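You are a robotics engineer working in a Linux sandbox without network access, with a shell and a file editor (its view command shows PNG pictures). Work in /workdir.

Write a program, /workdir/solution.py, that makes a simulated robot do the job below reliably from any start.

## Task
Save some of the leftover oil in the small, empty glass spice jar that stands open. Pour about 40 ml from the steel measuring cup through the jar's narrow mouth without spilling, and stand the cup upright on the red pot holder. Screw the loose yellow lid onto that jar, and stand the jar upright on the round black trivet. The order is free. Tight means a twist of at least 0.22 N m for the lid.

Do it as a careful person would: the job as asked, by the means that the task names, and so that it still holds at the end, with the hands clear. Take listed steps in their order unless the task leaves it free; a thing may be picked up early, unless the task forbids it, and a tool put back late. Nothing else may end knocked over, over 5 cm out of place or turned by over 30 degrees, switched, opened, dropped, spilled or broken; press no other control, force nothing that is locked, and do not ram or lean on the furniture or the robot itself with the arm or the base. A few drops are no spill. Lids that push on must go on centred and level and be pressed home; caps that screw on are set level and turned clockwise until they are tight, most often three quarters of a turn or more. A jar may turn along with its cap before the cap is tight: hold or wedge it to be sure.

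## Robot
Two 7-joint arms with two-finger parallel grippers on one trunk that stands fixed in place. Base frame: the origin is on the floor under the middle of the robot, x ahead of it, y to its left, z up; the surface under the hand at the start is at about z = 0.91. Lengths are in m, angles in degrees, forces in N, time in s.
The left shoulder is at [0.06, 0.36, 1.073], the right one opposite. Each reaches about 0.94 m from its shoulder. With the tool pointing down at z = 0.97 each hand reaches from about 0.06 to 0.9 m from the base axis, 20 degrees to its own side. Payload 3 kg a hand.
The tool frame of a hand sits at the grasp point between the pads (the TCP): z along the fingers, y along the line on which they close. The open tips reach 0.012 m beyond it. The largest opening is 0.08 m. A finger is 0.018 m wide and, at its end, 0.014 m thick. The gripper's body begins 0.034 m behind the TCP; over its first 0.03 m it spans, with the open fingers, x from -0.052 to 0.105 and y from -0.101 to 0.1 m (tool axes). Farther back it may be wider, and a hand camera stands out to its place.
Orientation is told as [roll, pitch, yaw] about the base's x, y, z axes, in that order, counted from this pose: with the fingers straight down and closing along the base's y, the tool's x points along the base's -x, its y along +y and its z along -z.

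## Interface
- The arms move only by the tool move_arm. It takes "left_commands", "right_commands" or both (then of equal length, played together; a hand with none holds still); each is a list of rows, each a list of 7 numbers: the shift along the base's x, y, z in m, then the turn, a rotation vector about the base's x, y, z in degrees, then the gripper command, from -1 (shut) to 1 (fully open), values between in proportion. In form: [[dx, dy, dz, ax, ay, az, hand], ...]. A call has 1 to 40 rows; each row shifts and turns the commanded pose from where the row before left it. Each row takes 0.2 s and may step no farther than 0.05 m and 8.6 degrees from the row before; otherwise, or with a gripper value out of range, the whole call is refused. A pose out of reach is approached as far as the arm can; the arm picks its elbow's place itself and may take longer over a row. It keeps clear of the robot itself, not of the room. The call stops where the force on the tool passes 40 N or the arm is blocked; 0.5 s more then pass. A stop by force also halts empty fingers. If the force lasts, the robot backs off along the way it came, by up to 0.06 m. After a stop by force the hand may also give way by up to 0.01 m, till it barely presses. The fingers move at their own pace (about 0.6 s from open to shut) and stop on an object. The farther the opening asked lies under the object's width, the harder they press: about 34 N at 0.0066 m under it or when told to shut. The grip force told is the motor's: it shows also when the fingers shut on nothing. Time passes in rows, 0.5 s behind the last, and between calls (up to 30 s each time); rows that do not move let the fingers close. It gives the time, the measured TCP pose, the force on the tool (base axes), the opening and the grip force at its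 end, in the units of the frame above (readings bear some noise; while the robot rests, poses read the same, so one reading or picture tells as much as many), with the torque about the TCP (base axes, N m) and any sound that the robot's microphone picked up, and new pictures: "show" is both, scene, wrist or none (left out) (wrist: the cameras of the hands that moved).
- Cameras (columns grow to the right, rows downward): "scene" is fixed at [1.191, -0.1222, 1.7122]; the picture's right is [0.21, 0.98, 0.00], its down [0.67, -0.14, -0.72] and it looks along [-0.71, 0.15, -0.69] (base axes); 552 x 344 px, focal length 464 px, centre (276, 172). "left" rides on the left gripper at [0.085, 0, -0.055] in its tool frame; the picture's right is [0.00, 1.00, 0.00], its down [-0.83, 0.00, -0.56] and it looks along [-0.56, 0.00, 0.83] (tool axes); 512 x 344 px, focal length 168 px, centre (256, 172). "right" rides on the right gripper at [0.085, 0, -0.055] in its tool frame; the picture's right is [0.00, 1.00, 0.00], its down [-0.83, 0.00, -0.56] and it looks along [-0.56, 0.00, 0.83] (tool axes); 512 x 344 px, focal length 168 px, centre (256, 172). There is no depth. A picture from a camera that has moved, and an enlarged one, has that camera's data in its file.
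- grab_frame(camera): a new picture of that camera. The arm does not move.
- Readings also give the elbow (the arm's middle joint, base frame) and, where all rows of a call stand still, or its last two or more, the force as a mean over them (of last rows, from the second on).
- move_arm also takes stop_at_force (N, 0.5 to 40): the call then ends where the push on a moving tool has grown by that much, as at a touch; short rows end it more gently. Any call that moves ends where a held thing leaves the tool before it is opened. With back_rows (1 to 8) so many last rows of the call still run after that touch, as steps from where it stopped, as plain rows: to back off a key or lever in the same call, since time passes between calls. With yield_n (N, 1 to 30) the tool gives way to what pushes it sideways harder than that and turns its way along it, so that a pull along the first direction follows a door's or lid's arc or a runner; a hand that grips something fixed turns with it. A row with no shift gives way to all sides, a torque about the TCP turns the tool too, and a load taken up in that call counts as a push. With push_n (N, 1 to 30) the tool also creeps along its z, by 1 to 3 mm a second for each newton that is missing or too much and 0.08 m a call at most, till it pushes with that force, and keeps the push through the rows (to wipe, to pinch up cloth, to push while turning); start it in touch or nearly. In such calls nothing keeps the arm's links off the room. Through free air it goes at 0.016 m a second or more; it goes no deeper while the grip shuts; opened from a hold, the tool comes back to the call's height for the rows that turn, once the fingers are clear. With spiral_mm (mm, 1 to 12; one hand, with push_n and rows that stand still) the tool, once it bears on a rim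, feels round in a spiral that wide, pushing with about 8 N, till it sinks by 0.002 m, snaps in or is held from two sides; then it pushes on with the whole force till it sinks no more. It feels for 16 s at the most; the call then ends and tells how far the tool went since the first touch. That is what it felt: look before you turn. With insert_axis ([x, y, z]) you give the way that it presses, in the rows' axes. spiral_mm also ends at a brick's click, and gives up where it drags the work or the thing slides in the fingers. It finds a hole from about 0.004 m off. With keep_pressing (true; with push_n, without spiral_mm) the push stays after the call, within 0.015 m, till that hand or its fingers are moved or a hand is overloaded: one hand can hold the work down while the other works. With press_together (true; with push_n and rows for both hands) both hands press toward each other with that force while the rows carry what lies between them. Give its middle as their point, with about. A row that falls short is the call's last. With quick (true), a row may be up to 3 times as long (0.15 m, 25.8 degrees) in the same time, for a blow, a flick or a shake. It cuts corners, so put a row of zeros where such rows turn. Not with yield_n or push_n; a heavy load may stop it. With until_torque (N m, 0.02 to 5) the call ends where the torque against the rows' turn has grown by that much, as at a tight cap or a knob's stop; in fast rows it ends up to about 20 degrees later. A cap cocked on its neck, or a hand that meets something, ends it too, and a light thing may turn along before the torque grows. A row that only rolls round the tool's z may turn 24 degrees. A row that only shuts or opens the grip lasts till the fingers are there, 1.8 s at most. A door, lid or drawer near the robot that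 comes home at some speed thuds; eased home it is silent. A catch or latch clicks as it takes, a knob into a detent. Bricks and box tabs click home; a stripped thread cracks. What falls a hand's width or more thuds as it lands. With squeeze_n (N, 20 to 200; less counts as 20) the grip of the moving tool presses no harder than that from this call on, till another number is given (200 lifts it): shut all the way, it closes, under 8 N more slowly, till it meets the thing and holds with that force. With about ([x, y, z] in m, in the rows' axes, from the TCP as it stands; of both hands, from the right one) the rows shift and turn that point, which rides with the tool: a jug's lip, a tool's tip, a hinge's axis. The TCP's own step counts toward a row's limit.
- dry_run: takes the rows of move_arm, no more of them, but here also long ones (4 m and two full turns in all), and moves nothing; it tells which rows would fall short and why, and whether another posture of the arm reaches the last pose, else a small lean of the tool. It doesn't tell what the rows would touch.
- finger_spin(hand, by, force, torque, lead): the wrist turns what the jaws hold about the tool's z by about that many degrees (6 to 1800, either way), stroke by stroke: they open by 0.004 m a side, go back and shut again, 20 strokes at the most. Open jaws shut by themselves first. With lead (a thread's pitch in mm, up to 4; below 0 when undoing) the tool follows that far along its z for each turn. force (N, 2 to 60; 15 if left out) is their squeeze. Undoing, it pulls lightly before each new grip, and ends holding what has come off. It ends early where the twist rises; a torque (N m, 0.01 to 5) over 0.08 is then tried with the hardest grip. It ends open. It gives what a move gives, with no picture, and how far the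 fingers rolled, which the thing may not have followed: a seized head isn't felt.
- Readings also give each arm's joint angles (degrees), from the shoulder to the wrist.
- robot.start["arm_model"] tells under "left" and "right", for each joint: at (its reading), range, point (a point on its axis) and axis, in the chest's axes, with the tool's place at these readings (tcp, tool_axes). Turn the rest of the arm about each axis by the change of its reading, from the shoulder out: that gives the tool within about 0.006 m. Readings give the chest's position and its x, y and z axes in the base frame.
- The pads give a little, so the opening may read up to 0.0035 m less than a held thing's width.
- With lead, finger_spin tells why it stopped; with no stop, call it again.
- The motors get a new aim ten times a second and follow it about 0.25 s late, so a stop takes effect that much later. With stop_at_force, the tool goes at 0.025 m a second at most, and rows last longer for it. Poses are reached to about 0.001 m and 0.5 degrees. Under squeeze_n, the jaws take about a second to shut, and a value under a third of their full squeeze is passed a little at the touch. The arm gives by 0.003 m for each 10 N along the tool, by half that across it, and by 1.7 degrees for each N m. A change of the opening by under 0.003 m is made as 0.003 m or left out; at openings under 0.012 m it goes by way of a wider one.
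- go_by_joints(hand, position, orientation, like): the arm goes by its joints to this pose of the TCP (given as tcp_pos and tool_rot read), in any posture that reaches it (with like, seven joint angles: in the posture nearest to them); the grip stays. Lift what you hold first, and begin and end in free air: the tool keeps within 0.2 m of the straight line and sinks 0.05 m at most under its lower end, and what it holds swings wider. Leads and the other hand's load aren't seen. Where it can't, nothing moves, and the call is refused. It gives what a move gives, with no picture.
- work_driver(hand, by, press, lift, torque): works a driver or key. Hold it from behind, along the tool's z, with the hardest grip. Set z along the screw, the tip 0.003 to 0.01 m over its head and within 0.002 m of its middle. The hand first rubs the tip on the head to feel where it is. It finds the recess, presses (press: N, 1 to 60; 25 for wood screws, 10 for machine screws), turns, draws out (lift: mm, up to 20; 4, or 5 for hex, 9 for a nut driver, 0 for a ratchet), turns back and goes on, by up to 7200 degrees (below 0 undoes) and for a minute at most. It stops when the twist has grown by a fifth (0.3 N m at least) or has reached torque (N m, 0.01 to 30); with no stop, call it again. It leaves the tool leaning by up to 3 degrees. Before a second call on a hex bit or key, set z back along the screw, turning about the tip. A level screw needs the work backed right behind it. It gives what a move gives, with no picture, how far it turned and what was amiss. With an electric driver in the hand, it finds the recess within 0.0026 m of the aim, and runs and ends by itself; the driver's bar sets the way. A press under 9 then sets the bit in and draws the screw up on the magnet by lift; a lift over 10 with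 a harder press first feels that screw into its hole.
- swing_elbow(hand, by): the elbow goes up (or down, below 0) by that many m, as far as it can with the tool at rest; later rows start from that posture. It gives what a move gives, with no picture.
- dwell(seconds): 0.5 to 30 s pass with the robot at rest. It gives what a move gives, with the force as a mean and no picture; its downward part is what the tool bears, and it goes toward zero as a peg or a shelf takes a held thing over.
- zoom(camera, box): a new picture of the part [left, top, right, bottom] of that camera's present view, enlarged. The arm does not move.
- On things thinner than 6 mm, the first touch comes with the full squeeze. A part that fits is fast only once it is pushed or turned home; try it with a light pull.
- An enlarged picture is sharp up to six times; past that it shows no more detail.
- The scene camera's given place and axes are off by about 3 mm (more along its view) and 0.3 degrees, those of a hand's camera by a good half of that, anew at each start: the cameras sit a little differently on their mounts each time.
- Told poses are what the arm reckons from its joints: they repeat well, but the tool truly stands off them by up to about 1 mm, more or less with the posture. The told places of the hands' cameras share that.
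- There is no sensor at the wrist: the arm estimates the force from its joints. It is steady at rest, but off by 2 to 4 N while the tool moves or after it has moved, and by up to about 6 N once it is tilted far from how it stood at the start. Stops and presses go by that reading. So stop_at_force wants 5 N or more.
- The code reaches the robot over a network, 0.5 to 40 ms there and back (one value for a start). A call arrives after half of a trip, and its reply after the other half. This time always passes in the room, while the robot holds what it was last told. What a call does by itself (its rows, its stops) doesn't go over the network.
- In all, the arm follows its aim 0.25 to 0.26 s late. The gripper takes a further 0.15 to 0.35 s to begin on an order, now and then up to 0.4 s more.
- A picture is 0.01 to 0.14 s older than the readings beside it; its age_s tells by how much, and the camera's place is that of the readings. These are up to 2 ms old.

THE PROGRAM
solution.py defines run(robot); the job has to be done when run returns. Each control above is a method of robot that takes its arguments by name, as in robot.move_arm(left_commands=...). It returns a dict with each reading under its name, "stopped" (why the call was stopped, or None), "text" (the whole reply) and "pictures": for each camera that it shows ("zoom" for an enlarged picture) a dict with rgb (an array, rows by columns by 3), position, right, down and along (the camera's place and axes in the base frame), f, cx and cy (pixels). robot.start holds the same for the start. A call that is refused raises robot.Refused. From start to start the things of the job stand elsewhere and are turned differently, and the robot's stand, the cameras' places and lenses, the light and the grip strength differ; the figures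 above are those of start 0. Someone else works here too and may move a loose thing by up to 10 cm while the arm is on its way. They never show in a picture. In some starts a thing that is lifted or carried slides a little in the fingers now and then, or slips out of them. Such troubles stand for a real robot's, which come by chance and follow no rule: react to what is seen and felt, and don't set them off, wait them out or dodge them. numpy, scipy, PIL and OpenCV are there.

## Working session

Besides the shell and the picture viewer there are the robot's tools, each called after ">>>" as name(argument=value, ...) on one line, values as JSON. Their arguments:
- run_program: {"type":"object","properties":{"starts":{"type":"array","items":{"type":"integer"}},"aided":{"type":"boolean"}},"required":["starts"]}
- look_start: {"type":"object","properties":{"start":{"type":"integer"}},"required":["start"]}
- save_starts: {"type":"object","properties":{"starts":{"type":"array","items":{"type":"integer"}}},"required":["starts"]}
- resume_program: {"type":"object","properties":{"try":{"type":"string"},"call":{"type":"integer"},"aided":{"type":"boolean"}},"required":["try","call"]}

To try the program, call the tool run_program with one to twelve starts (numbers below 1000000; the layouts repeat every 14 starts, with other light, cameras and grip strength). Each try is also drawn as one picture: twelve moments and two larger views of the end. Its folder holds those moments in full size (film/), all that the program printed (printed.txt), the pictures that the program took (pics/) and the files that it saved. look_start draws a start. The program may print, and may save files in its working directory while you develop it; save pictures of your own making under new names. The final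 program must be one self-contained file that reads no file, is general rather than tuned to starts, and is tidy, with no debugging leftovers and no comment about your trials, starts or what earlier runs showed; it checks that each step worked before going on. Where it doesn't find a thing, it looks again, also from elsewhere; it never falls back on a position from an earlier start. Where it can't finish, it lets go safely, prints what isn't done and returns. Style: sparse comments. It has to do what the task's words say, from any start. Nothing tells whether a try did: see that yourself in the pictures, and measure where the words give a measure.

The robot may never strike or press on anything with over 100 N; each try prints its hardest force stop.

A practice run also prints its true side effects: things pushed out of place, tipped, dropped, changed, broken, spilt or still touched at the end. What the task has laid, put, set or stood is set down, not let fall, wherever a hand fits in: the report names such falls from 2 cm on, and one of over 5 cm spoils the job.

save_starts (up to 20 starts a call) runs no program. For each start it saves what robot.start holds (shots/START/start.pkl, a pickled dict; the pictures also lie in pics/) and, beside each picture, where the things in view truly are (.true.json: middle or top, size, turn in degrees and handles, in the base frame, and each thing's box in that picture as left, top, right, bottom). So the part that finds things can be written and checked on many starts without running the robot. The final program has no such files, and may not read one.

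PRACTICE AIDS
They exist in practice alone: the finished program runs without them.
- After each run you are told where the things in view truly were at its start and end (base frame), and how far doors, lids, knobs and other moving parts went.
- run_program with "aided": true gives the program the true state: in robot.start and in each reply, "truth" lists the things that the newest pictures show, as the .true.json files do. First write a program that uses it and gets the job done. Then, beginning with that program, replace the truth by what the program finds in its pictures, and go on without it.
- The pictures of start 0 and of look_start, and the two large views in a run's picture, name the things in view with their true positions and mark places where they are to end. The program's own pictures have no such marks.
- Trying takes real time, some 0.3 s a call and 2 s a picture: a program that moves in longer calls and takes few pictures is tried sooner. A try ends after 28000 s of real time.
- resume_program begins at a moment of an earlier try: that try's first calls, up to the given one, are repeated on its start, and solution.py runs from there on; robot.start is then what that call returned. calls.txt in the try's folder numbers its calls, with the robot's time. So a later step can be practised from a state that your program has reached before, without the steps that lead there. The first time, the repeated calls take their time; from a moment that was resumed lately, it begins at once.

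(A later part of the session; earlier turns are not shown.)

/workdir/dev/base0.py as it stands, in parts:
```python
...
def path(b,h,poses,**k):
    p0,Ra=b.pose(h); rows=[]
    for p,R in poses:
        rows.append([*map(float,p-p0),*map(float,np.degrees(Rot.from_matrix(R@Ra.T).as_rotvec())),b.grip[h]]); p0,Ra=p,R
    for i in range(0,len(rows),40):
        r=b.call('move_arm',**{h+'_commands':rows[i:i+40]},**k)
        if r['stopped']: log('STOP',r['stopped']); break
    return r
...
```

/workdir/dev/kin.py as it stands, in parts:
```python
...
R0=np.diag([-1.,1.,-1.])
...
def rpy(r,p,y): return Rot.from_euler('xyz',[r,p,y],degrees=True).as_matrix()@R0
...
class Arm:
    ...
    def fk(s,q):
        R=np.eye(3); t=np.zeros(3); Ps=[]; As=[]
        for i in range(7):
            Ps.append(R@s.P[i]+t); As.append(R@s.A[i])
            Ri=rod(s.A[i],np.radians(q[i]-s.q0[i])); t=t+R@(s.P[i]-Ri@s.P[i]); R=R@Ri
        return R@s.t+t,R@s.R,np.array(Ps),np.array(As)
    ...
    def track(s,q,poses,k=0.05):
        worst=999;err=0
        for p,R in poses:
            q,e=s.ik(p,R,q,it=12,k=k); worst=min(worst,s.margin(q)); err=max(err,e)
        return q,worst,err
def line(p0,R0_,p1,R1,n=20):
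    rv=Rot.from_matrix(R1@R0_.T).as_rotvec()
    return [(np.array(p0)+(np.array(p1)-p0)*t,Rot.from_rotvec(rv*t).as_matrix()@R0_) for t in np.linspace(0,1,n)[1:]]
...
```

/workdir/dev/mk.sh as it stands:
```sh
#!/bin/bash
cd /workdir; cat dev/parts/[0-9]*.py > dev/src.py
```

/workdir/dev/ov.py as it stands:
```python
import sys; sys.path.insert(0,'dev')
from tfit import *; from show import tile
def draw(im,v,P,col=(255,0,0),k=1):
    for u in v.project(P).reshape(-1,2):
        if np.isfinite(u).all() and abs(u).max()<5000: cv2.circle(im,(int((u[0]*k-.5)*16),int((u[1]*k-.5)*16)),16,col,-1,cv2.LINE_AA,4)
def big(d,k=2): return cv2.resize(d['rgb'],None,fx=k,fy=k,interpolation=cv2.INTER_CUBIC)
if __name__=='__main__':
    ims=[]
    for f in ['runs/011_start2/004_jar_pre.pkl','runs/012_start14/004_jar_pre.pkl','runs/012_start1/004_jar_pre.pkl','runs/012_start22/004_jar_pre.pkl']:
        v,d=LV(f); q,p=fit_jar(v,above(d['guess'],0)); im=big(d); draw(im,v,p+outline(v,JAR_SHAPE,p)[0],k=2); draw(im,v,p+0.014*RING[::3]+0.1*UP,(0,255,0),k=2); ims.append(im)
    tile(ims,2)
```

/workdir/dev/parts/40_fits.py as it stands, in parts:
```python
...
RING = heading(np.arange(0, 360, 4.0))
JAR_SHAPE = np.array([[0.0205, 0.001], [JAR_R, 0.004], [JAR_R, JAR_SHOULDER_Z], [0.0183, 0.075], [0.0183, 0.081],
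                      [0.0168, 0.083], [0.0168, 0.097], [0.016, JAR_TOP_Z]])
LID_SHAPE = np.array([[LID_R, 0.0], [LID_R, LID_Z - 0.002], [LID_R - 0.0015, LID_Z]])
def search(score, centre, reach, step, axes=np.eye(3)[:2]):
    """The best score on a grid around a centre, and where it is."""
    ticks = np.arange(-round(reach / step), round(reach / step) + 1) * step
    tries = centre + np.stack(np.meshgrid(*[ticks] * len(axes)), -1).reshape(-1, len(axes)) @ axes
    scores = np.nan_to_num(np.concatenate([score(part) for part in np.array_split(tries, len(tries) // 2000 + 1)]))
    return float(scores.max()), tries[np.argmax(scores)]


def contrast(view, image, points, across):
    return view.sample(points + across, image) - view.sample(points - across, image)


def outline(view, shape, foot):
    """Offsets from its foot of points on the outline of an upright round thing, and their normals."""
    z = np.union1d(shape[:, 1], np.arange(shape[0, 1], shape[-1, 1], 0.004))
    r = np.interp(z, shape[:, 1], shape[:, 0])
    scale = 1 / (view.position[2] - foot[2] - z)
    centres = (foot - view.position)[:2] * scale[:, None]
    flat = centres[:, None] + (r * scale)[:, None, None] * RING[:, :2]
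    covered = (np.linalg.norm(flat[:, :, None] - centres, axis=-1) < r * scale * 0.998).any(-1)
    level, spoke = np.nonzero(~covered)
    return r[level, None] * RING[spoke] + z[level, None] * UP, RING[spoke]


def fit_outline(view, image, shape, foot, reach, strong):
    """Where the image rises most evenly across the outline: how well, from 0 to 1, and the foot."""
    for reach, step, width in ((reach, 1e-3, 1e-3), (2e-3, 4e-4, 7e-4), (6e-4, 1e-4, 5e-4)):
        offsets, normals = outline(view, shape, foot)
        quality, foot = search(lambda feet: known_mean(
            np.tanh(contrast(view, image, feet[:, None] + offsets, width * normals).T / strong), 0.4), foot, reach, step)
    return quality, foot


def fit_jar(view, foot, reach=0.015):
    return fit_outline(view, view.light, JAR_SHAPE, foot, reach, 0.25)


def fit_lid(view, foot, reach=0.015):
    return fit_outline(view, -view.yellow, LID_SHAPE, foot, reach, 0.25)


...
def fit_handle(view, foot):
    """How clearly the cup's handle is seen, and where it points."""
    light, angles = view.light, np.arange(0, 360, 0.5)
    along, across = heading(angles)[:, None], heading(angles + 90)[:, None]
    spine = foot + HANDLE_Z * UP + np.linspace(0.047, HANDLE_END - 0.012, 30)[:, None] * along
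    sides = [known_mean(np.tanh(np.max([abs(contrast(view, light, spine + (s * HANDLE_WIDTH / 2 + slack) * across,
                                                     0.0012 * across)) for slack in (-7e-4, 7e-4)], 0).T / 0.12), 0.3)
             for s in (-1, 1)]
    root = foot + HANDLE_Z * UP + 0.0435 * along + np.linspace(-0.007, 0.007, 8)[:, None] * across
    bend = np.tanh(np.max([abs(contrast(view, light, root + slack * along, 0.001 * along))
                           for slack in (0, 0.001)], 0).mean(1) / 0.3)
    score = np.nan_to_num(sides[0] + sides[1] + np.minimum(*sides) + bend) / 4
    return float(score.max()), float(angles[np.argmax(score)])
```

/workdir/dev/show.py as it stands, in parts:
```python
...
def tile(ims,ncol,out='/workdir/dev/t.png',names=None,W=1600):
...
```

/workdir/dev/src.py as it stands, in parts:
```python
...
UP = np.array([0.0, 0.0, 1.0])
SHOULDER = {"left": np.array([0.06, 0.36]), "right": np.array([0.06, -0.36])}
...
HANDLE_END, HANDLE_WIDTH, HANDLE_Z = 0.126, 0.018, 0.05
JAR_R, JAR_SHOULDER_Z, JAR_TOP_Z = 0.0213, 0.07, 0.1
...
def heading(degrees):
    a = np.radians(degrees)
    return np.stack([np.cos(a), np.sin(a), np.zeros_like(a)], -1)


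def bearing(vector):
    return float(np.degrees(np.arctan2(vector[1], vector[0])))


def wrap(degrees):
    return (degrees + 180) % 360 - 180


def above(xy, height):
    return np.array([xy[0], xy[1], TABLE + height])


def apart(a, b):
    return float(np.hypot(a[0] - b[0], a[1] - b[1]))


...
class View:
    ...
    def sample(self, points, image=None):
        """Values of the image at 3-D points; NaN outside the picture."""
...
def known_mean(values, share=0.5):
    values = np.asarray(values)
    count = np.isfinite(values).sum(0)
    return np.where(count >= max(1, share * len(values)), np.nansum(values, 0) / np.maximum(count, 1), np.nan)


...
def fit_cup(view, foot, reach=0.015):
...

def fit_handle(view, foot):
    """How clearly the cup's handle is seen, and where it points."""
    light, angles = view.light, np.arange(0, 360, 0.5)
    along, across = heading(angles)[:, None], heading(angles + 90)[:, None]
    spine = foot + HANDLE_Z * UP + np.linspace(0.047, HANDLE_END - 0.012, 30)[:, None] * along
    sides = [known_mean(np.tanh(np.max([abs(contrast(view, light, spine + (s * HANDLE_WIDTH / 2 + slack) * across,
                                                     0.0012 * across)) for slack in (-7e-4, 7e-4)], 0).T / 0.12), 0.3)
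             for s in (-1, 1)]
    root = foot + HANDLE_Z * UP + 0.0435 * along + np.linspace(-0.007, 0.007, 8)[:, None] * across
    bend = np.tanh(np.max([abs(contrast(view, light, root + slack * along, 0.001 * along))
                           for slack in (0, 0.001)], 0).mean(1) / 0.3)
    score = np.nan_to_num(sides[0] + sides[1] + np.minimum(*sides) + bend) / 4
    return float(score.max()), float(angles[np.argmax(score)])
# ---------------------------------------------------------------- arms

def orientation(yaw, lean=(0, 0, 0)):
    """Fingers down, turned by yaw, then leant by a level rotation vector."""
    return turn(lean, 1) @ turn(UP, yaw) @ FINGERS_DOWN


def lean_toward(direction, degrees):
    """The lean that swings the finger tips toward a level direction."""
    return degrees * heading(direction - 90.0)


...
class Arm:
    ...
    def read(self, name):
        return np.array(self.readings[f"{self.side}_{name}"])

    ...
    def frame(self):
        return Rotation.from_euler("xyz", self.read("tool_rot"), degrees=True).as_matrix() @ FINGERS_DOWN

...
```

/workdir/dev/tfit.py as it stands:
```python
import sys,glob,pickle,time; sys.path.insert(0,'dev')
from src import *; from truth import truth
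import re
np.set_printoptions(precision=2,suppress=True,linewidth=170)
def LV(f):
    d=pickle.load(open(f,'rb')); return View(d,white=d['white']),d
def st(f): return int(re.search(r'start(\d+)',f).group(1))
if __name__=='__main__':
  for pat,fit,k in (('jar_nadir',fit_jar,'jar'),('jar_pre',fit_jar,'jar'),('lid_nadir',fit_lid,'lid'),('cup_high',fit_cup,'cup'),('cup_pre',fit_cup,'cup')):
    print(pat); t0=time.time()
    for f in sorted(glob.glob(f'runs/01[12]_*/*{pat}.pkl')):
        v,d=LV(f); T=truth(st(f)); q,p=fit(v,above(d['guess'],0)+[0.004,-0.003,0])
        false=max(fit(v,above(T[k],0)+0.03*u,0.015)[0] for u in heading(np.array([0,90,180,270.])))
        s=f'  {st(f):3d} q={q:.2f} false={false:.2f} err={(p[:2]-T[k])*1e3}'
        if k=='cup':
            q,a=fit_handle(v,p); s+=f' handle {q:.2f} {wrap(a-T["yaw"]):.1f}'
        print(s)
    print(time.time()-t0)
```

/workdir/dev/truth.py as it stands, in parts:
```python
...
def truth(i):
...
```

View /workdir/dev/t.png

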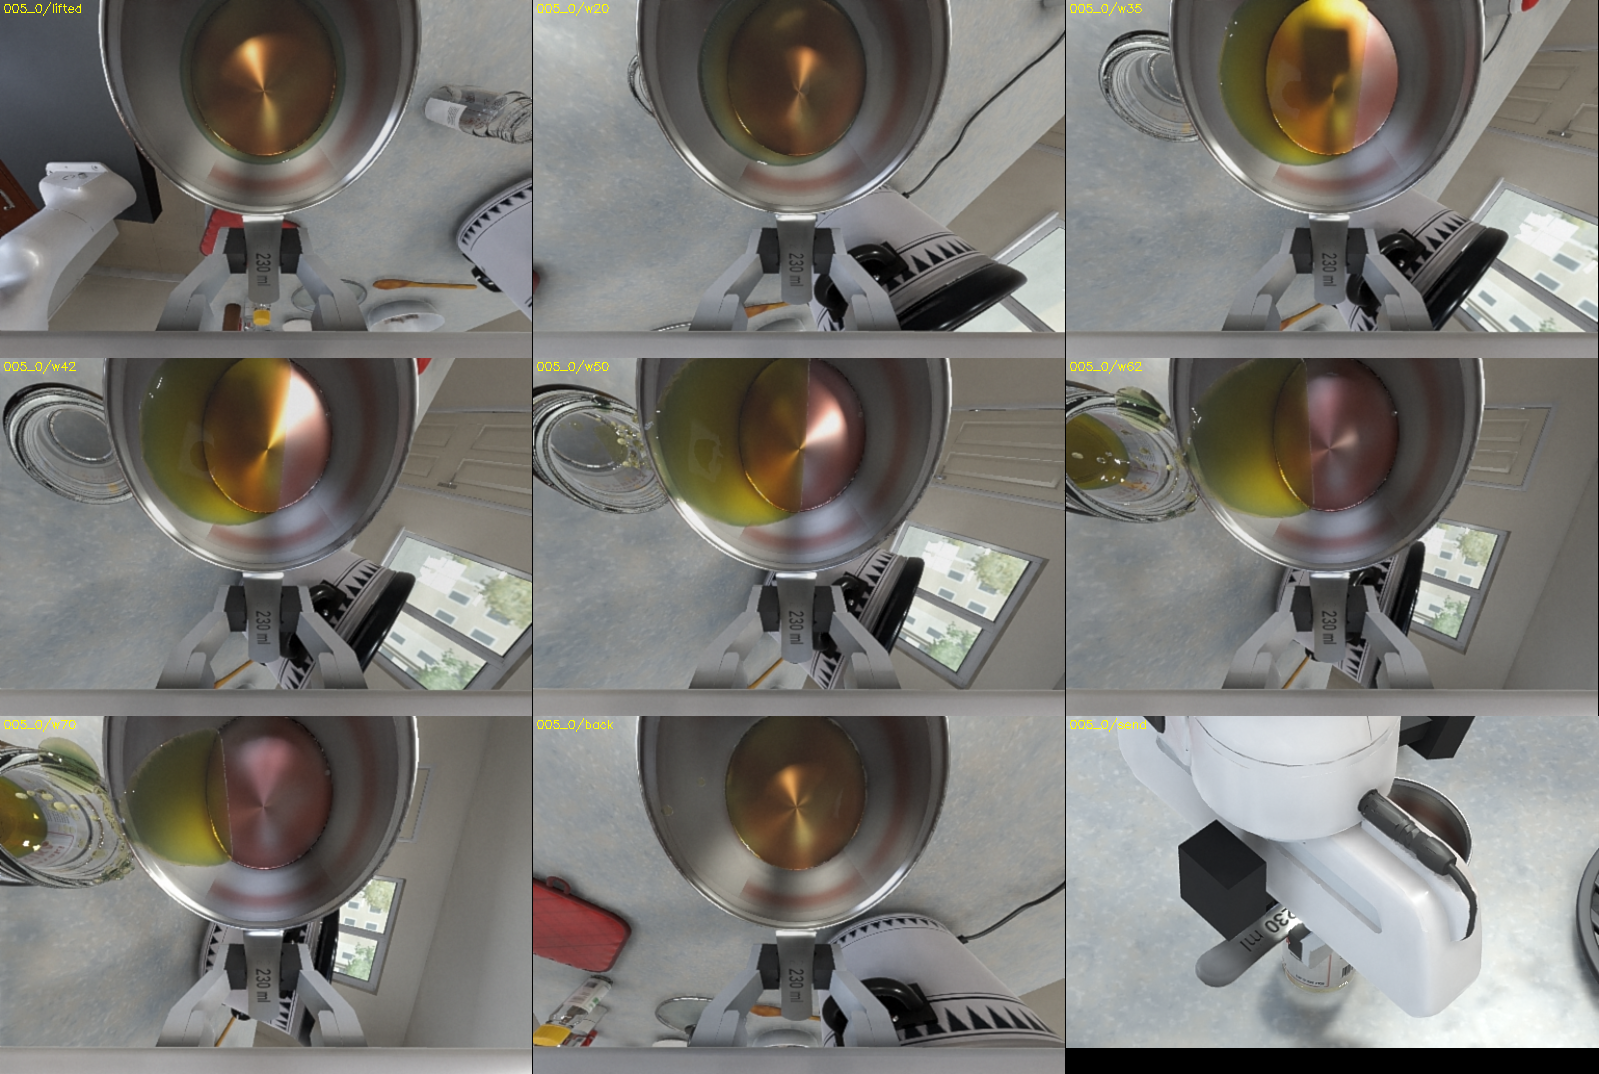

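```bash
cd /workdir; cat > dev/kpour.py <<'EOF'
import sys; sys.path.insert(0,'dev')
from kin import Arm as K, line, rpy
from src import *
np.set_printoptions(precision=2,suppress=True,linewidth=170)
a=K('right'); print(a.lim.T)
for jar in ([0.386,0.151],[0.439,-0.032],[0.525,0.224],[0.57,0.06],[0.683,0.045],[0.68,0.15],[0.62,-0.1]):
  al=bearing(np.array(jar)-SHOULDER['right'])
  for s in (-1,1):
    out=[]
    for dl in (-15,0,15,30,45):
        far=al+dl; yaw=far+90*s; d=-heading(far); R0=orientation(yaw); lip=np.array([0.065,0,-0.002])+0.039*(R0.T@d)
        def pp(phi):
            R=orientation(yaw,lean_toward(far,phi)); return above(jar,0.1+min(0.06,0.005+0.014/np.tan(np.radians(max(phi,1)))))-R@lip,R
        P=[(a.t+(pp(0)[0]-a.t)*t,orientation(yaw*t)) for t in np.linspace(0,1,12)]
        q,w,e=a.track(a.q0,P); q,w,e=a.track(q,[pp(p) for p in range(0,88,6)]); Ps=a.fk(q)[2]
        out.append(f'{dl}: m{w:.0f} e{e*1e3:.0f} z{Ps[4:,2].min()-.91:.2f} q5={q[4]:.0f} q6={q[5]:.0f}')
    print(jar,s,' | '.join(out))
for g in ([0.56,0.12,1.057],[0.56,0.15,1.057],[0.6,0.15,1.057]):
  for beta in (80,95):
    u=heading(beta); g=np.array(g); p1=g-0.3*u+[0,0,0.14]
    P=line(a.t,a.R,p1,rpy(0,0,beta))+line(p1,rpy(0,0,beta),g-0.16*u+[0,0,.05],rpy(0,-90,beta))+line(g-0.16*u+[0,0,.05],rpy(0,-90,beta),g,rpy(0,-90,beta),5)
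    q,w,e=a.track(a.q0,P); Ps=a.fk(q)[2]; print(g,beta,np.round(q),round(w),round(e,4),Ps[3:].tolist())
EOF
python3 dev/kpour.py | sed -E 's/([0-9]\.[0-9]{3})[0-9]+/\1/g'; tail -45 runs/009_start0/solution.py; cat runs/009_start0/log.txt | cut -c1-260 | tail -30
```

```text
[[-164.  -99. -164.    6. -164.  -33. -209.]
 [ 164.   99.  164.  174.  164.  179.  119.]]
[0.386, 0.151] -1 -15: m0 e684 z0.13 q5=-164 q6=62 | 0: m0 e207 z0.10 q5=-4 q6=-33 | 15: m0 e50 z0.15 q5=3 q6=-33 | 30: m41 e0 z0.16 q5=112 q6=21 | 45: m54 e0 z0.16 q5=81 q6=31
[0.386, 0.151] 1 -15: m20 e0 z0.16 q5=-144 q6=47 | 0: m0 e26 z0.16 q5=-164 q6=41 | 15: m0 e190 z0.11 q5=-4 q6=-33 | 30: m0 e179 z0.16 q5=139 q6=51 | 45: m0 e134 z0.16 q5=116 q6=62
[0.439, -0.032] -1 -15: m0 e307 z0.07 q5=18 q6=-33 | 0: m0 e11 z0.16 q5=164 q6=45 | 15: m22 e0 z0.16 q5=142 q6=51 | 30: m28 e0 z0.16 q5=122 q6=60 | 45: m35 e0 z0.16 q5=105 q6=70
[0.439, -0.032] 1 -15: m23 e0 z0.16 q5=-141 q6=45 | 0: m0 e258 z0.09 q5=8 q6=-33 | 15: m0 e257 z0.10 q5=-6 q6=-33 | 30: m0 e71 z0.16 q5=152 q6=80 | 45: m0 e140 z0.16 q5=114 q6=64
[0.525, 0.224] -1 -15: m0 e115 z0.08 q5=16 q6=-33 | 0: m0 e948 z-0.09 q5=-9 q6=156 | 15: m4 e23 z0.16 q5=4 q6=-29 | 30: m0 e890 z-0.02 q5=40 q6=147 | 45: m0 e859 z0.02 q5=45 q6=146
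[0.525, 0.224] 1 -15: m0 e910 z-0.06 q5=-28 q6=151 | 0: m0 e915 z-0.09 q5=-29 q6=149 | 15: m0 e118 z0.08 q5=-16 q6=-33 | 30: m5 e0 z0.11 q5=-25 q6=-28 | 45: m16 e0 z0.16 q5=-1 q6=-4
[0.57, 0.06] -1 -15: m0 e177 z0.08 q5=13 q6=-33 | 0: m0 e176 z0.09 q5=-5 q6=-33 | 15: m0 e25 z0.15 q5=2 q6=-33 | 30: m10 e0 z0.16 q5=62 q6=-17 | 45: m48 e0 z0.16 q5=73 q6=28
[0.57, 0.06] 1 -15: m20 e0 z0.16 q5=-144 q6=43 | 0: m0 e172 z0.11 q5=1 q6=-33 | 15: m0 e161 z0.10 q5=-9 q6=-33 | 30: m0 e177 z0.16 q5=137 q6=48 | 45: m0 e130 z0.16 q5=115 q6=58
[0.683, 0.045] -1 -15: m0 e120 z0.08 q5=16 q6=-33 | 0: m0 e942 z-0.09 q5=-1 q6=157 | 15: m3 e20 z0.15 q5=3 q6=-30 | 30: m21 e33 z0.16 q5=79 q6=3 | 45: m0 e859 z0.02 q5=46 q6=147
[0.683, 0.045] 1 -15: m3 e20 z0.16 q5=-13 q6=-30 | 0: m0 e917 z-0.09 q5=-27 q6=150 | 15: m0 e111 z0.08 q5=-15 q6=-33 | 30: m6 e0 z0.12 q5=-16 q6=-27 | 45: m17 e0 z0.16 q5=14 q6=-4
[0.68, 0.15] -1 -15: m0 e927 z-0.09 q5=-12 q6=152 | 0: m0 e923 z-0.10 q5=6 q6=150 | 15: m0 e917 z-0.07 q5=22 q6=147 | 30: m23 e87 z0.16 q5=40 q6=2 | 45: m21 e88 z0.16 q5=35 q6=26
[0.68, 0.15] 1 -15: m0 e886 z-0.08 q5=-27 q6=143 | 0: m0 e66 z0.08 q5=6 q6=-33 | 15: m0 e935 z-0.09 q5=9 q6=153 | 30: m0 e918 z-0.04 q5=31 q6=152 | 45: m0 e947 z0.02 q5=35 q6=160
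[0.62, -0.1] -1 -15: m0 e204 z0.09 q5=12 q6=-33 | 0: m0 e199 z0.10 q5=-3 q6=-33 | 15: m20 e0 z0.16 q5=144 q6=43 | 30: m44 e0 z0.16 q5=120 q6=48 | 45: m57 e0 z0.16 q5=99 q6=55
[0.62, -0.1] 1 -15: m20 e0 z0.16 q5=-144 q6=46 | 0: m0 e26 z0.16 q5=-164 q6=41 | 15: m0 e253 z0.16 q5=164 q6=42 | 30: m0 e182 z0.16 q5=138 q6=50 | 45: m0 e133 z0.16 q5=116 q6=62
[0.56 0.12 1.06] 80 [  41.   18.   -7.  118.  126.   62. -144.] 37 0.0 [[0.199, -0.251, 1.347], [0.473, -0.074, 1.128], [0.473, -0.074, 1.128], [0.542, 0.021, 1.056]]
[0.56 0.12 1.06] 95 [  21.   23.   11.  111.  106.   69. -138.] 52 0.0 [[0.241, -0.274, 1.330], [0.519, -0.091, 1.122], [0.519, -0.091, 1.122], [0.568, 0.020, 1.056]]
[0.56 0.15 1.06] 80 [  40.   21.   -3.  114.  128.   59. -145.] 36 0.0 [[0.207, -0.242, 1.339], [0.474, -0.045, 1.128], [0.474, -0.045, 1.128], [0.542, 0.051, 1.056]]
[0.56 0.15 1.06] 95 [  21.   26.   14.  107.  106.   65. -138.] 54 0.0 [[0.250, -0.266, 1.321], [0.519, -0.061, 1.122], [0.519, -0.061, 1.122], [0.568, 0.050, 1.056]]
[0.6  0.15 1.06] 80 [  30.   26.    6.  106.  123.   57. -143.] 41 0.0 [[0.238, -0.247, 1.322], [0.511, -0.044, 1.127], [0.511, -0.044, 1.127], [0.582, 0.051, 1.056]]
[0.6  0.15 1.06] 95 [  13.   32.   22.   99.  100.   62. -135.] 62 0.0 [[0.281, -0.276, 1.298], [0.556, -0.061, 1.119], [0.556, -0.061, 1.119], [0.608, 0.050, 1.056]]
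    return f"t={r['time']} p={r[h+'_tcp_pos']} r={r[h+'_tool_rot']} F={r[h+'_contact_force']} T={r[h+'_torque']} w={r[h+'_width']} g={r[h+'_gripper_force']} | "+' | '.join(keep)
def thing(r,name):
    return [t for t in r['truth'] if t['name']==name and 'centre' in t]
_log=open('log.txt','w')
def log(*a): print(*a,file=_log,flush=True)
def path(b,h,poses,**k):
    p0,Ra=b.pose(h); rows=[]
    for p,R in poses:
        rows.append([*map(float,p-p0),*map(float,np.degrees(Rot.from_matrix(R@Ra.T).as_rotvec())),b.grip[h]]); p0,Ra=p,R
    for i in range(0,len(rows),40):
        r=b.call('move_arm',**{h+'_commands':rows[i:i+40]},**k)
        if r['stopped']: log('STOP',r['stopped']); break
    return r
def savepic(c,name):
    pickle.dump(c,open(name+'.pkl','wb')); Image.fromarray(c['rgb']).save(name+'.png')
def zoom_at(b,cam,c,P,rad,name):
    u,v=project(c,P); w=rad*c['f']/((np.array(P)-c['position'])@c['along'])
    r=b.r.zoom(camera=cam,box=[float(u-w*1.3),float(v-w),float(u+w*1.3),float(v+w)])
    z=r['pictures']['zoom']; savepic(z,name); return z
def snap(b,h,P,rad,name,c=None):
    r=b.last
    if c is None: c=b.r.grab_frame(camera=h)['pictures'][h]
    z=zoom_at(b,h,c,P,rad,name); z['tcp']=b.pose(h); z['full']=c; savepic(z,name); return z
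def zoom_at(b,cam,c,P,rad,name):
    u,v=project(c,P); w=rad*c['f']/((np.array(P)-c['position'])@c['along']); H,W=c['rgb'].shape[:2]
    w=min(w,H/2); u=np.clip(u,w,W-w); v=np.clip(v,w,H-w)
    r=b.r.zoom(camera=cam,box=[float(u-w),float(v-w),float(u+w),float(v+w)])
    z=r['pictures']['zoom']; savepic(z,name); return z
def run(robot):
    b=B(robot); h='left'; b.grip['left']=-1
    sc=robot.grab_frame(camera='scene')['pictures']['scene']
    def tr():
        r=robot.grab_frame(camera='scene'); log('   ',[(t['centre'][2],t['yaw'],t['tilt']) for t in r['truth'] if t['name'] in('lid','paprika jar') and t['centre'][1]>-0.3])
    p,R=b.pose(h)
    r=b.move(h,p+[0,0,0.12],R,step=0.01); log(brief(r,h)); tr()
    r=b.move(h,[0.56,0.12,1.13],rpy(0,0,-30),step=0.01,turn=4); log(brief(r,h)); tr()
    r=b.move(h,[0.56,0.12,1.13],rpy(0,0,60),step=0.01,turn=4); log(brief(r,h),r['left_joint angles']); tr()
    beta=95; u=np.array([np.cos(np.radians(beta)),np.sin(np.radians(beta)),0]); g=np.array([0.56,0.12,1.13-0.1008+0.028])
    r=b.move('right',g-0.3*u+[0,0,0.1],rpy(0,0,beta)); r=b.move('right',g-0.16*u+[0,0,0.03],rpy(0,-90,beta)); log(brief(r,'right'),r['right_joint angles'])
    r=b.move('right',g-0.08*u,rpy(0,-90,beta),show='wrist'); log(brief(r,'right'),r['right_joint angles']); savepic(r['pictures']['right'],'pre')
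    r=b.move('right',g,rpy(0,-90,beta),step=0.01,show='wrist'); log(brief(r,'right'),r['right_joint angles']); savepic(r['pictures']['right'],'at')
    r=b.move('right',grip=-1); log(brief(r,'right')); log(brief(r,h)); tr()
    zoom_at(b,'scene',sc,g+[0,0,0.03],0.16,'hold')
    for i in range(14):
        r=b.call('move_arm',left_commands=[[0,0,0,0,0,-2,-1]]*5); log(r['left_tool_rot'],r['left_torque'],r['right_torque'],r['left_contact_force'],r['right_tool_rot'],r['stopped'],[l for l in r['text'].split('\n') if 'ound' in l or 'heard' in l]); tr()
t=147.2 p=[0.5606, 0.1198, 1.13] r=[0.1, 0.0, 59.9] F=[-1.7, -1.2, -2.0] T=[0.15, 0.29, 0.07] w=0.0381 g=33.5 | 
    [(1.079, 108.0, 1), (1.124, -89.0, 1)]
[0.1, 0.1, 50.4] [0.05, 0.26, 0.49] [0.22, -0.02, -0.07] [0.1, -1.9, -2.8] [76.5, -89.5, 18.0] None []
    [(1.079, 107.0, 1), (1.124, -99.0, 1)]
[-0.1, 0.1, 40.2] [0.06, 0.11, 0.93] [0.22, -0.02, -0.62] [2.5, -2.2, -4.3] [72.5, -89.5, 21.4] None []
    [(1.079, 106.0, 1), (1.124, -109.0, 1)]
[-0.5, 0.2, 29.8] [-0.15, 0.22, 0.9] [0.16, -0.08, -0.57] [-0.3, -4.8, -4.0] [67.8, -89.5, 26.2] None []
    [(1.079, 96.0, 1), (1.124, -120.0, 1)]
[-0.4, -0.2, 19.9] [-0.28, 0.09, 0.74] [0.16, -0.12, -0.52] [3.6, -2.4, -2.8] [50.7, -89.7, 43.4] None []
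    [(1.079, 95.0, 1), (1.124, -121.0, 1)]
[-0.4, 0.0, 10.2] [-0.04, 0.0, 0.87] [0.13, -0.22, -0.66] [5.7, -4.6, -3.1] [-11.9, -89.8, 105.9] None []
    [(1.08, 95.0, 1), (1.124, -121.0, 1)]
[-0.4, -0.1, 0.2] [-0.08, 0.01, 0.93] [-0.03, -0.1, -0.79] [1.4, -5.9, -3.4] [-13.9, -89.6, 107.9] None []
    [(1.079, 95.0, 1), (1.124, -121.0, 1)]
[-0.3, -0.1, -10.3] [-0.1, 0.13, 0.79] [-0.05, -0.25, -0.32] [2.7, -5.4, -2.7] [-10.5, -89.6, 104.7] None []
    [(1.079, 95.0, 1), (1.124, -120.0, 1)]
[-0.5, 0.0, -19.6] [-0.14, 0.2, 1.2] [0.06, -0.27, -0.98] [2.0, -6.8, -3.4] [-34.0, -89.5, 127.6] None []
    [(1.08, 94.0, 1), (1.124, -121.0, 1)]
[-0.5, -0.1, -30.1] [-0.06, 0.16, 0.87] [0.15, -0.28, -0.47] [1.8, -7.6, -3.9] [-34.4, -89.5, 128.4] None []
    [(1.08, 94.0, 1), (1.124, -121.0, 1)]
[-0.5, 0.1, -40.0] [-0.04, -0.02, 0.82] [-0.04, -0.29, -0.5] [0.3, -8.4, -2.3] [-23.1, -89.5, 117.3] None []
    [(1.08, 95.0, 1), (1.124, -121.0, 1)]
[-0.5, 0.1, -49.9] [0.02, 0.06, 0.96] [-0.36, -0.07, -0.46] [-1.0, -8.6, -3.8] [-5.5, -89.4, 99.4] None []
    [(1.08, 94.0, 1), (1.124, -121.0, 1)]
[-0.5, 0.3, -60.3] [-0.09, 0.1, 0.88] [-0.03, 0.03, -0.46] [-3.1, -5.6, -3.5] [0.9, -89.7, 93.0] None []
    [(1.079, 94.0, 1), (1.124, -121.0, 1)]
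[-0.4, 0.1, -70.0] [0.03, 0.18, 1.02] [-0.33, -0.07, -0.93] [-1.2, -7.4, -3.3] [-2.8, -89.3, 96.6] None []
    [(1.08, 94.0, 1), (1.124, -122.0, 1)]
[-0.2, 0.0, -80.2] [0.08, 0.01, 0.85] [-0.12, 0.07, -0.71] [-3.2, -5.2, -2.7] [2.1, -89.5, 91.6] None []
    [(1.08, 94.0, 1), (1.124, -122.0, 1)]
```

```bash
cd /workdir; cat > dev/kpour.py <<'EOF'
import sys; sys.path.insert(0,'dev')
from kin import Arm as K, line, rpy
from src import *
np.set_printoptions(precision=2,suppress=True,linewidth=170)
a=K('right')
for s in (-1,1):
 dls=(-90,-60,-30,30,45,60,75,90)
 print('s',s,dls)
 for jar in ([0.386,0.151],[0.439,-0.032],[0.525,0.224],[0.57,0.06],[0.629,0.0],[0.683,0.045],[0.68,0.15],[0.62,-0.1]):
    al=bearing(np.array(jar)-SHOULDER['right'])
    out=[]
    for dl in dls:
        far=al+dl; yaw=far+90*s
        if yaw-al<-125: yaw+=360
        d=-heading(far); R0=orientation(yaw); lip=np.array([0.065,0,-0.002])+0.039*(R0.T@d)
        def pp(phi):
            R=orientation(yaw,lean_toward(far,phi)); return above(jar,0.1+min(0.06,0.005+0.014/np.tan(np.radians(max(phi,1)))))-R@lip,R
        if apart(pp(0)[0],SHOULDER['right'])>0.775: out.append('       far       '); continue
        P=[(a.t+(pp(0)[0]-a.t)*t,orientation(yaw*t)) for t in np.linspace(0,1,10)]
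        q,w,e=a.track(a.q0,P); w=999; sp=0
        for p in range(0,88,7):
            q2,w2,e2=a.track(q,[pp(p)]); sp=max(sp,abs(q2-q).max()/7); q=q2; w=min(w,w2); e=max(e,e2)
            if e>0.004: break
        out.append(f'   fail at {p:2d}    ' if e>0.004 else f'm{w:2.0f} v{sp:3.1f} {q[4]:4.0f} {q[5]:3.0f}')
    print(f'{jar[0]:.2f} {jar[1]:5.2f}','|'.join(out))
EOF
python3 dev/kpour.py
```

```text
s -1 (-90, -60, -30, 30, 45, 60, 75, 90)
0.39  0.15 m25 v1.2  -74 106|   fail at  0    |   fail at 14    |m36 v3.3  112  18|m52 v1.6   79  30|m54 v1.2   63  47|m52 v1.0   52  64|m47 v0.9   44  81
0.44 -0.03 m27 v1.0  -66 104|   fail at  0    |   fail at 70    |m28 v2.3  122  60|m35 v1.8  105  70|m44 v1.5   90  79|m53 v1.2   77  87|m59 v1.2   66  95
0.53  0.22 m33 v1.0  -80 105|m 3 v1.2 -104  78|   fail at 21    |       far       |       far       |       far       |       far       |       far       
0.57  0.06 m27 v1.2  -75 105|   fail at  0    |   fail at 14    |m11 v2.7   57 -16|m47 v1.5   72  27|m50 v1.1   60  47|m47 v0.9   50  66|m39 v0.8   43  85
0.63  0.00 m27 v1.1  -75 104|   fail at  0    |   fail at 21    |m11 v2.8   71 -15|m49 v1.5   74  30|m51 v1.1   62  49|m46 v0.9   51  67|m38 v0.8   44  87
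0.68  0.04 m30 v1.0  -77 103|m 1 v1.2 -102  76|   fail at 28    |       far       |       far       |       far       |       far       |       far       
0.68  0.15 m33 v0.9  -78 103|m 1 v1.5 -102  75|       far       |       far       |       far       |       far       |       far       |       far       
0.62 -0.10 m25 v1.1  -72 103|   fail at  0    |   fail at 21    |m44 v2.4  120  48|m57 v1.7   99  54|m66 v1.3   81  63|m61 v1.1   67  75|m53 v1.0   56  88
s 1 (-90, -60, -30, 30, 45, 60, 75, 90)
0.39  0.15 m60 v1.0  -80 105|m64 v1.2  -97  81|m40 v2.1 -124  57|   fail at 63    |   fail at 63    |   fail at 63    |   fail at 56    |   fail at 49    
0.44 -0.03 m59 v1.2  -77 107|m44 v1.4  -94  84|m29 v2.4 -120  57|   fail at 56    |   fail at 63    |   fail at 63    |   fail at 63    |   fail at 49    
0.53  0.22        far       |       far       |       far       |m 5 v1.8  -24 -28|m16 v1.6    1  -4|m14 v1.4   25  22|m10 v1.0   32  50|m13 v0.9   27  74
0.57  0.06 m49 v0.9  -73 100|m59 v1.1  -93  75|m41 v2.0 -123  52|   fail at 63    |   fail at 63    |   fail at 63    |   fail at 63    |   fail at 56    
0.63  0.00 m45 v0.8  -70  99|m53 v1.1  -90  72|m42 v2.1 -122  50|m 0 v4.0    6 -33|   fail at 63    |   fail at 63    |   fail at 63    |   fail at 56    
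0.68  0.04        far       |       far       |       far       |m 6 v1.8  -14 -27|m18 v1.7   18  -4|m 1 v1.5   46  28|m 3 v1.0   46  56|m 8 v0.9   35  77
0.68  0.15        far       |       far       |       far       |       far       |       far       |m21 v1.6   16  26|m17 v0.9   23  53|m18 v0.7   21  80
0.62 -0.10 m58 v1.0  -72 100|m66 v1.2  -93  76|m41 v2.2 -123  54|   fail at 63    |   fail at 63    |   fail at 63    |   fail at 56    |   fail at 49    
```

```bash
cd /workdir; python3 - <<'EOF'
import re
p='dev/parts/40_fits.py'; s=open(p).read()
s=s.replace('''    """Offsets from its foot of points on the outline of an upright round thing, and their normals."""
    z = np.union1d(shape[:, 1], np.arange(shape[0, 1], shape[-1, 1], 0.004))''','''    """Points on the outline of an upright round thing, counted from its foot, and their normals."""
    z = np.union1d(shape[:, 1], np.arange(shape[0, 1], shape[-1, 1], 0.005))''')
s=s.replace("< r * scale * 0.998)","< r * scale * 0.9995)")
s=s.replace('''JAR_SHAPE = np.array([[0.0205, 0.001], [JAR_R, 0.004], [JAR_R, JAR_SHOULDER_Z], [0.0183, 0.075], [0.0183, 0.081],
                      [0.0168, 0.083], [0.0168, 0.097], [0.016, JAR_TOP_Z]])''','''JAR_SHAPE = np.array([[JAR_R, 0.002], [JAR_R, JAR_SHOULDER_Z], [0.018, 0.075], [0.018, 0.081], [0.0168, 0.083],
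                      [0.0168, 0.097], [0.016, JAR_TOP_Z]])''')
s=s.replace('''def fit_outline(view, image, shape, foot, reach, strong):''','''def fit_outline(view, image, shape, foot, reach, lowest=0.0):''')
s=s.replace('''        offsets, normals = outline(view, shape, foot)
        quality, foot = search(lambda feet: known_mean(
            np.tanh(contrast(view, image, feet[:, None] + offsets, width * normals).T / strong), 0.4), foot, reach, step)''','''        offsets, normals = outline(view, shape, foot)
        offsets, across = offsets[offsets[:, 2] >= lowest], width * normals[offsets[:, 2] >= lowest]
        quality, foot = search(
            lambda feet: known_mean(np.tanh(4 * contrast(view, image, feet[:, None] + offsets, across).T), 0.4),
            foot, reach, step)''')
s=s.replace("JAR_SHAPE, foot, reach, 0.25)","JAR_SHAPE, foot, reach, lowest=0.058)").replace("LID_SHAPE, foot, reach, 0.25)","LID_SHAPE, foot, reach)")
s=s.replace("for slack in (-7e-4, 7e-4)], 0)","for slack in s * np.array([-7e-4, 7e-4, 2e-3])], 0)")
open(p,'w').write(s)
EOF
bash dev/mk.sh; python3 dev/tfit.py | awk '/jar_pre/,/lid_nadir/; /cup_high/,/cup_pre/'
```

```text
jar_pre
    2 q=0.81 false=0.35 err=[-0.6  1.2]
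    9 q=0.57 false=0.36 err=[0.5 0.6]
    1 q=0.72 false=0.32 err=[0.5 0.3]
   14 q=0.69 false=0.38 err=[-0.1 -0.3]
   17 q=0.75 false=0.33 err=[-0.4  0.3]
   18 q=0.66 false=0.42 err=[-0.3  0.5]
   20 q=0.71 false=0.37 err=[-0.3 -0.7]
   22 q=0.75 false=0.27 err=[1.1 0.2]
   27 q=0.59 false=0.41 err=[0.5 0.9]
    7 q=0.82 false=0.30 err=[ 0.2 -1.4]
2.7512454986572266
lid_nadir
cup_high
    2 q=0.84 false=0.31 err=[-0.95 -0.44] handle 0.82 0.5
    9 q=0.93 false=0.43 err=[ 0.45 -1.1 ] handle 0.82 0.5
    1 q=0.94 false=0.44 err=[1.84 1.14] handle 0.84 0.5
   10 q=0.97 false=0.36 err=[-1.46  0.26] handle 0.96 1.0
   12 q=0.95 false=0.35 err=[-1.43 -0.58] handle 0.94 0.5
   14 q=0.97 false=0.41 err=[ 0.52 -0.92] handle 0.88 0.0
   17 q=0.95 false=0.40 err=[-1.02  0.55] handle 0.63 16.0
   18 q=0.89 false=0.32 err=[2.63 1.96] handle 0.76 1.0
   20 q=0.92 false=0.41 err=[ 1.75 -1.09] handle 0.76 -0.5
   22 q=0.82 false=0.35 err=[ 1.19 -1.56] handle 0.73 1.5
   25 q=0.95 false=0.36 err=[-0.68  0.38] handle 0.57 0.5
   27 q=0.96 false=0.43 err=[-1.34 -1.66] handle 0.94 1.5
    5 q=0.94 false=0.37 err=[-1.27 -1.13] handle 0.92 0.0
    7 q=0.84 false=0.35 err=[ 0.15 -1.01] handle 0.71 0.5
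5.212249755859375
cup_pre
```

```bash
cd /workdir; cat > dev/r.py <<'EOF'
import sys; sys.path.insert(0,'dev')
from ov import *
ims=[]
for f in ['runs/012_start17/006_cup_high.pkl','runs/012_start25/005_cup_high.pkl']:
    v,d=LV(f); q,p=fit_cup(v,above(d['guess'],0)); a=truth(st(f))['yaw']; im=big(d)
    for s in(-1,1): draw(im,v,p+HANDLE_Z*UP+np.linspace(.047,.114,8)[:,None]*heading(a)+s*.009*heading(a+90),k=2)
    ims.append(im)
tile(ims,2)
EOF
python3 dev/r.py
```

```text
(no output)
```

View /workdir/dev/t.png

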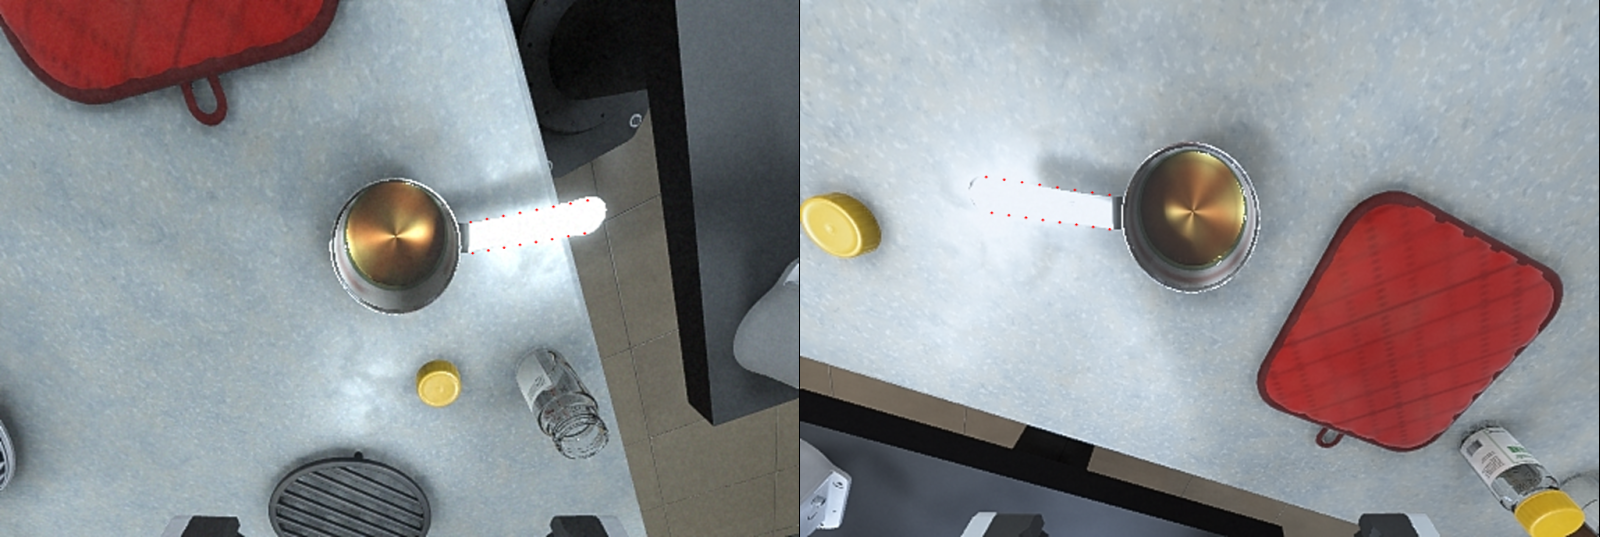

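```bash
cd /workdir; cat > dev/r.py <<'EOF'
import sys; sys.path.insert(0,'dev')
from ov import *
for f in sorted(glob.glob('runs/01[12]_*/*cup_high.pkl'))+sorted(glob.glob('runs/01[12]_*/*cup_pre.pkl'))[:6]:
    v,d=LV(f); q,p=fit_cup(v,above(d['guess'],0)); a=truth(st(f))['yaw']
    rs=np.arange(.040,.050,.001)
    P=p+HANDLE_Z*UP+rs[:,None,None]*heading(a)+np.linspace(-.006,.006,6)[:,None]*heading(a+90)
    print(st(f),v.sample(P,v.light).mean(1), 'beside',v.sample(P+0.014*heading(a+90),v.light).mean(1)[[3,8]],v.sample(P-0.014*heading(a+90),v.light).mean(1)[[3,8]])
EOF
python3 dev/r.py
```

```text
2 [-0.23 -0.51 -0.34  0.06  0.27  0.22  0.12  0.09  0.08  0.07  0.05] beside [-0.12 -0.15] [-0.11 -0.04]
9 [-1.02 -1.17 -1.02 -0.66  0.04  0.23 -0.16 -0.17 -0.18 -0.19 -0.19] beside [-0.28 -0.15] [-0.32 -0.13]
1 [-0.75 -0.91 -0.64  0.32  0.41  0.49  0.21  0.21  0.21  0.19  0.16] beside [-0.06  0.05] [-0.32 -0.27]
10 [ 0.   -0.87 -0.88 -0.28  0.26  0.23  0.18  0.26  0.26  0.26  0.26] beside [-0.28 -0.17] [-0.18 -0.16]
12 [-0.06 -0.77 -0.83 -0.06  0.31  0.15  0.12  0.17  0.17  0.17  0.17] beside [-0.26 -0.14] [-0.16 -0.03]
14 [-0.07 -0.5  -0.35  0.1   0.45  0.43  0.3   0.28  0.27  0.25  0.22] beside [-0.07  0.01] [-0.07 -0.02]
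17 [ 0.12 -0.36 -0.31 -0.14 -0.01  0.21  0.42  0.48  0.48  0.48  0.48] beside [-0.09  0.09] [0.21 0.33]
18 [-0.28 -0.54 -0.12  0.27  0.35  0.34  0.35  0.37  0.41  0.43  0.45] beside [0.22 0.25] [-0.04  0.05]
20 [-0.64 -1.04 -0.82 -0.05  0.43  0.29 -0.01 -0.03 -0.02 -0.03 -0.04] beside [-0.19 -0.04] [-0.23 -0.22]
22 [0.1  0.11 0.3  0.37 0.35 0.26 0.09 0.02 0.03 0.03 0.03] beside [0.03 0.05] [-0.26 -0.25]
25 [-0.02 -0.78 -0.76 -0.6  -0.44 -0.1   0.28  0.29  0.29  0.3   0.3 ] beside [-0.1  0.1] [-0.3  -0.15]
27 [ 0.16 -0.39 -0.54 -0.22  0.28  0.39  0.35  0.31  0.31  0.3   0.29] beside [-0.15 -0.09] [-0.14 -0.12]
5 [-0.03 -1.   -0.94 -0.12  0.19 -0.03  0.14  0.21  0.2   0.2   0.2 ] beside [-0.22 -0.17] [-0.05 -0.02]
7 [ 0.01 -0.39 -0.24  0.29  0.53  0.51  0.36  0.24  0.21  0.19  0.17] beside [ 0.02 -0.01] [-0.02  0.01]
2 [-0.23 -0.78 -0.6   0.05  0.27  0.04 -0.16 -0.17 -0.17 -0.17 -0.17] beside [-0.2  -0.18] [-0.17 -0.09]
9 [ 0.12 -0.56 -0.4   0.26  0.5   0.3  -0.07 -0.11 -0.14 -0.17 -0.2 ] beside [-0.01 -0.05] [0.1  0.07]
1 [ 0.11  0.    0.49  0.3   0.54  0.02 -0.06 -0.01  0.    0.02  0.03] beside [0.18 0.22] [-0.16 -0.12]
10 [-0.71 -0.91 -0.72  0.3   0.07 -0.18 -0.19 -0.24 -0.32 -0.4  -0.48] beside [-0.35 -0.33] [-0.18 -0.07]
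12 [-0.28 -0.78 -0.61  0.24  0.19 -0.09 -0.09 -0.09 -0.11 -0.12 -0.13] beside [-0.25 -0.22] [-0.16 -0.02]
14 [-0.28 -0.84 -0.62  0.03  0.42  0.28 -0.15 -0.18 -0.22 -0.26 -0.29] beside [-0.07 -0.07] [0.02 0.02]
```

```bash
cd /workdir; python3 - <<'EOF'
p='dev/parts/40_fits.py'; s=open(p).read()
i=s.index('def fit_handle')
s=s[:i]+'''def fit_handle(view, foot):
    """How clearly the cup's handle is seen, by its sides and the bright bend at its root, and where it points."""
    light, angles = view.light, np.arange(0, 360, 0.5)
    along, across = heading(angles)[:, None], heading(angles + 90)[:, None]
    hub = foot + HANDLE_Z * UP
    spine = hub + np.linspace(0.047, HANDLE_END - 0.012, 30)[:, None] * along
    sides = []
    for side in (-across, across):
        steps = [abs(contrast(view, light, spine + (HANDLE_WIDTH / 2 + slack) * side, 0.0012 * side))
                 for slack in (-7e-4, 7e-4)]
        sides.append(known_mean(np.tanh(np.maximum(*steps).T / 0.12), 0.3))
    root = [view.sample(hub + r * along + np.linspace(-0.006, 0.006, 8)[:, None] * across, light)
            for r in (0.0415, 0.0445, 0.0465)]
    bend = np.tanh((np.maximum(root[1], root[2]) - root[0]) / 0.6).mean(1)
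    score = np.nan_to_num(sides[0] + sides[1] + np.minimum(*sides) + 2 * bend) / 5
    return float(score.max()), float(angles[np.argmax(score)])
'''
open(p,'w').write(s)
EOF
bash dev/mk.sh; cat > dev/r.py <<'EOF'
import sys; sys.path.insert(0,'dev')
from ov import *
import src
for f in sorted(glob.glob('runs/01[12]_*/*cup_high.pkl'))+sorted(glob.glob('runs/01[12]_*/*cup_pre.pkl')):
    v,d=LV(f); q,p=fit_cup(v,above(d['guess'],0)); a=truth(st(f))['yaw']
    cap={}
    def prof(frame,event,arg):
        if event=='return' and frame.f_code.co_name=='fit_handle': cap.update(frame.f_locals)
    sys.setprofile(prof); q,b=fit_handle(v,p); sys.setprofile(None)
    print(st(f),f'{q:.2f} {wrap(b-a):.1f} false {cap["score"][abs(wrap(cap["angles"]-a))>8].max():.2f}',end=' | ')
EOF
python3 dev/r.py
```

```text
2 0.81 0.0 false 0.46 | 9 0.84 0.5 false 0.53 | 1 0.85 0.0 false 0.56 | 10 0.95 0.5 false 0.59 | 12 0.94 0.5 false 0.54 | 14 0.87 -0.5 false 0.50 | 17 0.64 0.5 false 0.54 | 18 0.82 1.0 false 0.42 | 20 0.79 -0.5 false 0.51 | 22 0.55 1.5 false 0.43 | 25 0.64 1.0 false 0.41 | 27 0.92 0.5 false 0.53 | 5 0.91 0.0 false 0.54 | 7 0.74 0.5 false 0.45 | 2 0.86 0.5 false 0.47 | 9 0.96 0.0 false 0.52 | 1 0.56 -0.5 false 0.34 | 10 0.92 0.0 false 0.47 | 12 0.91 0.5 false 0.48 | 14 0.97 0.0 false 0.51 | 17 0.96 0.5 false 0.69 | 18 0.84 1.0 false 0.49 | 20 0.87 0.0 false 0.46 | 22 0.59 0.0 false 0.40 | 25 0.77 -0.5 false 0.49 | 27 0.93 0.5 false 0.52 | 5 0.90 0.0 false 0.52 | 7 0.93 0.0 false 0.47 | 
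```

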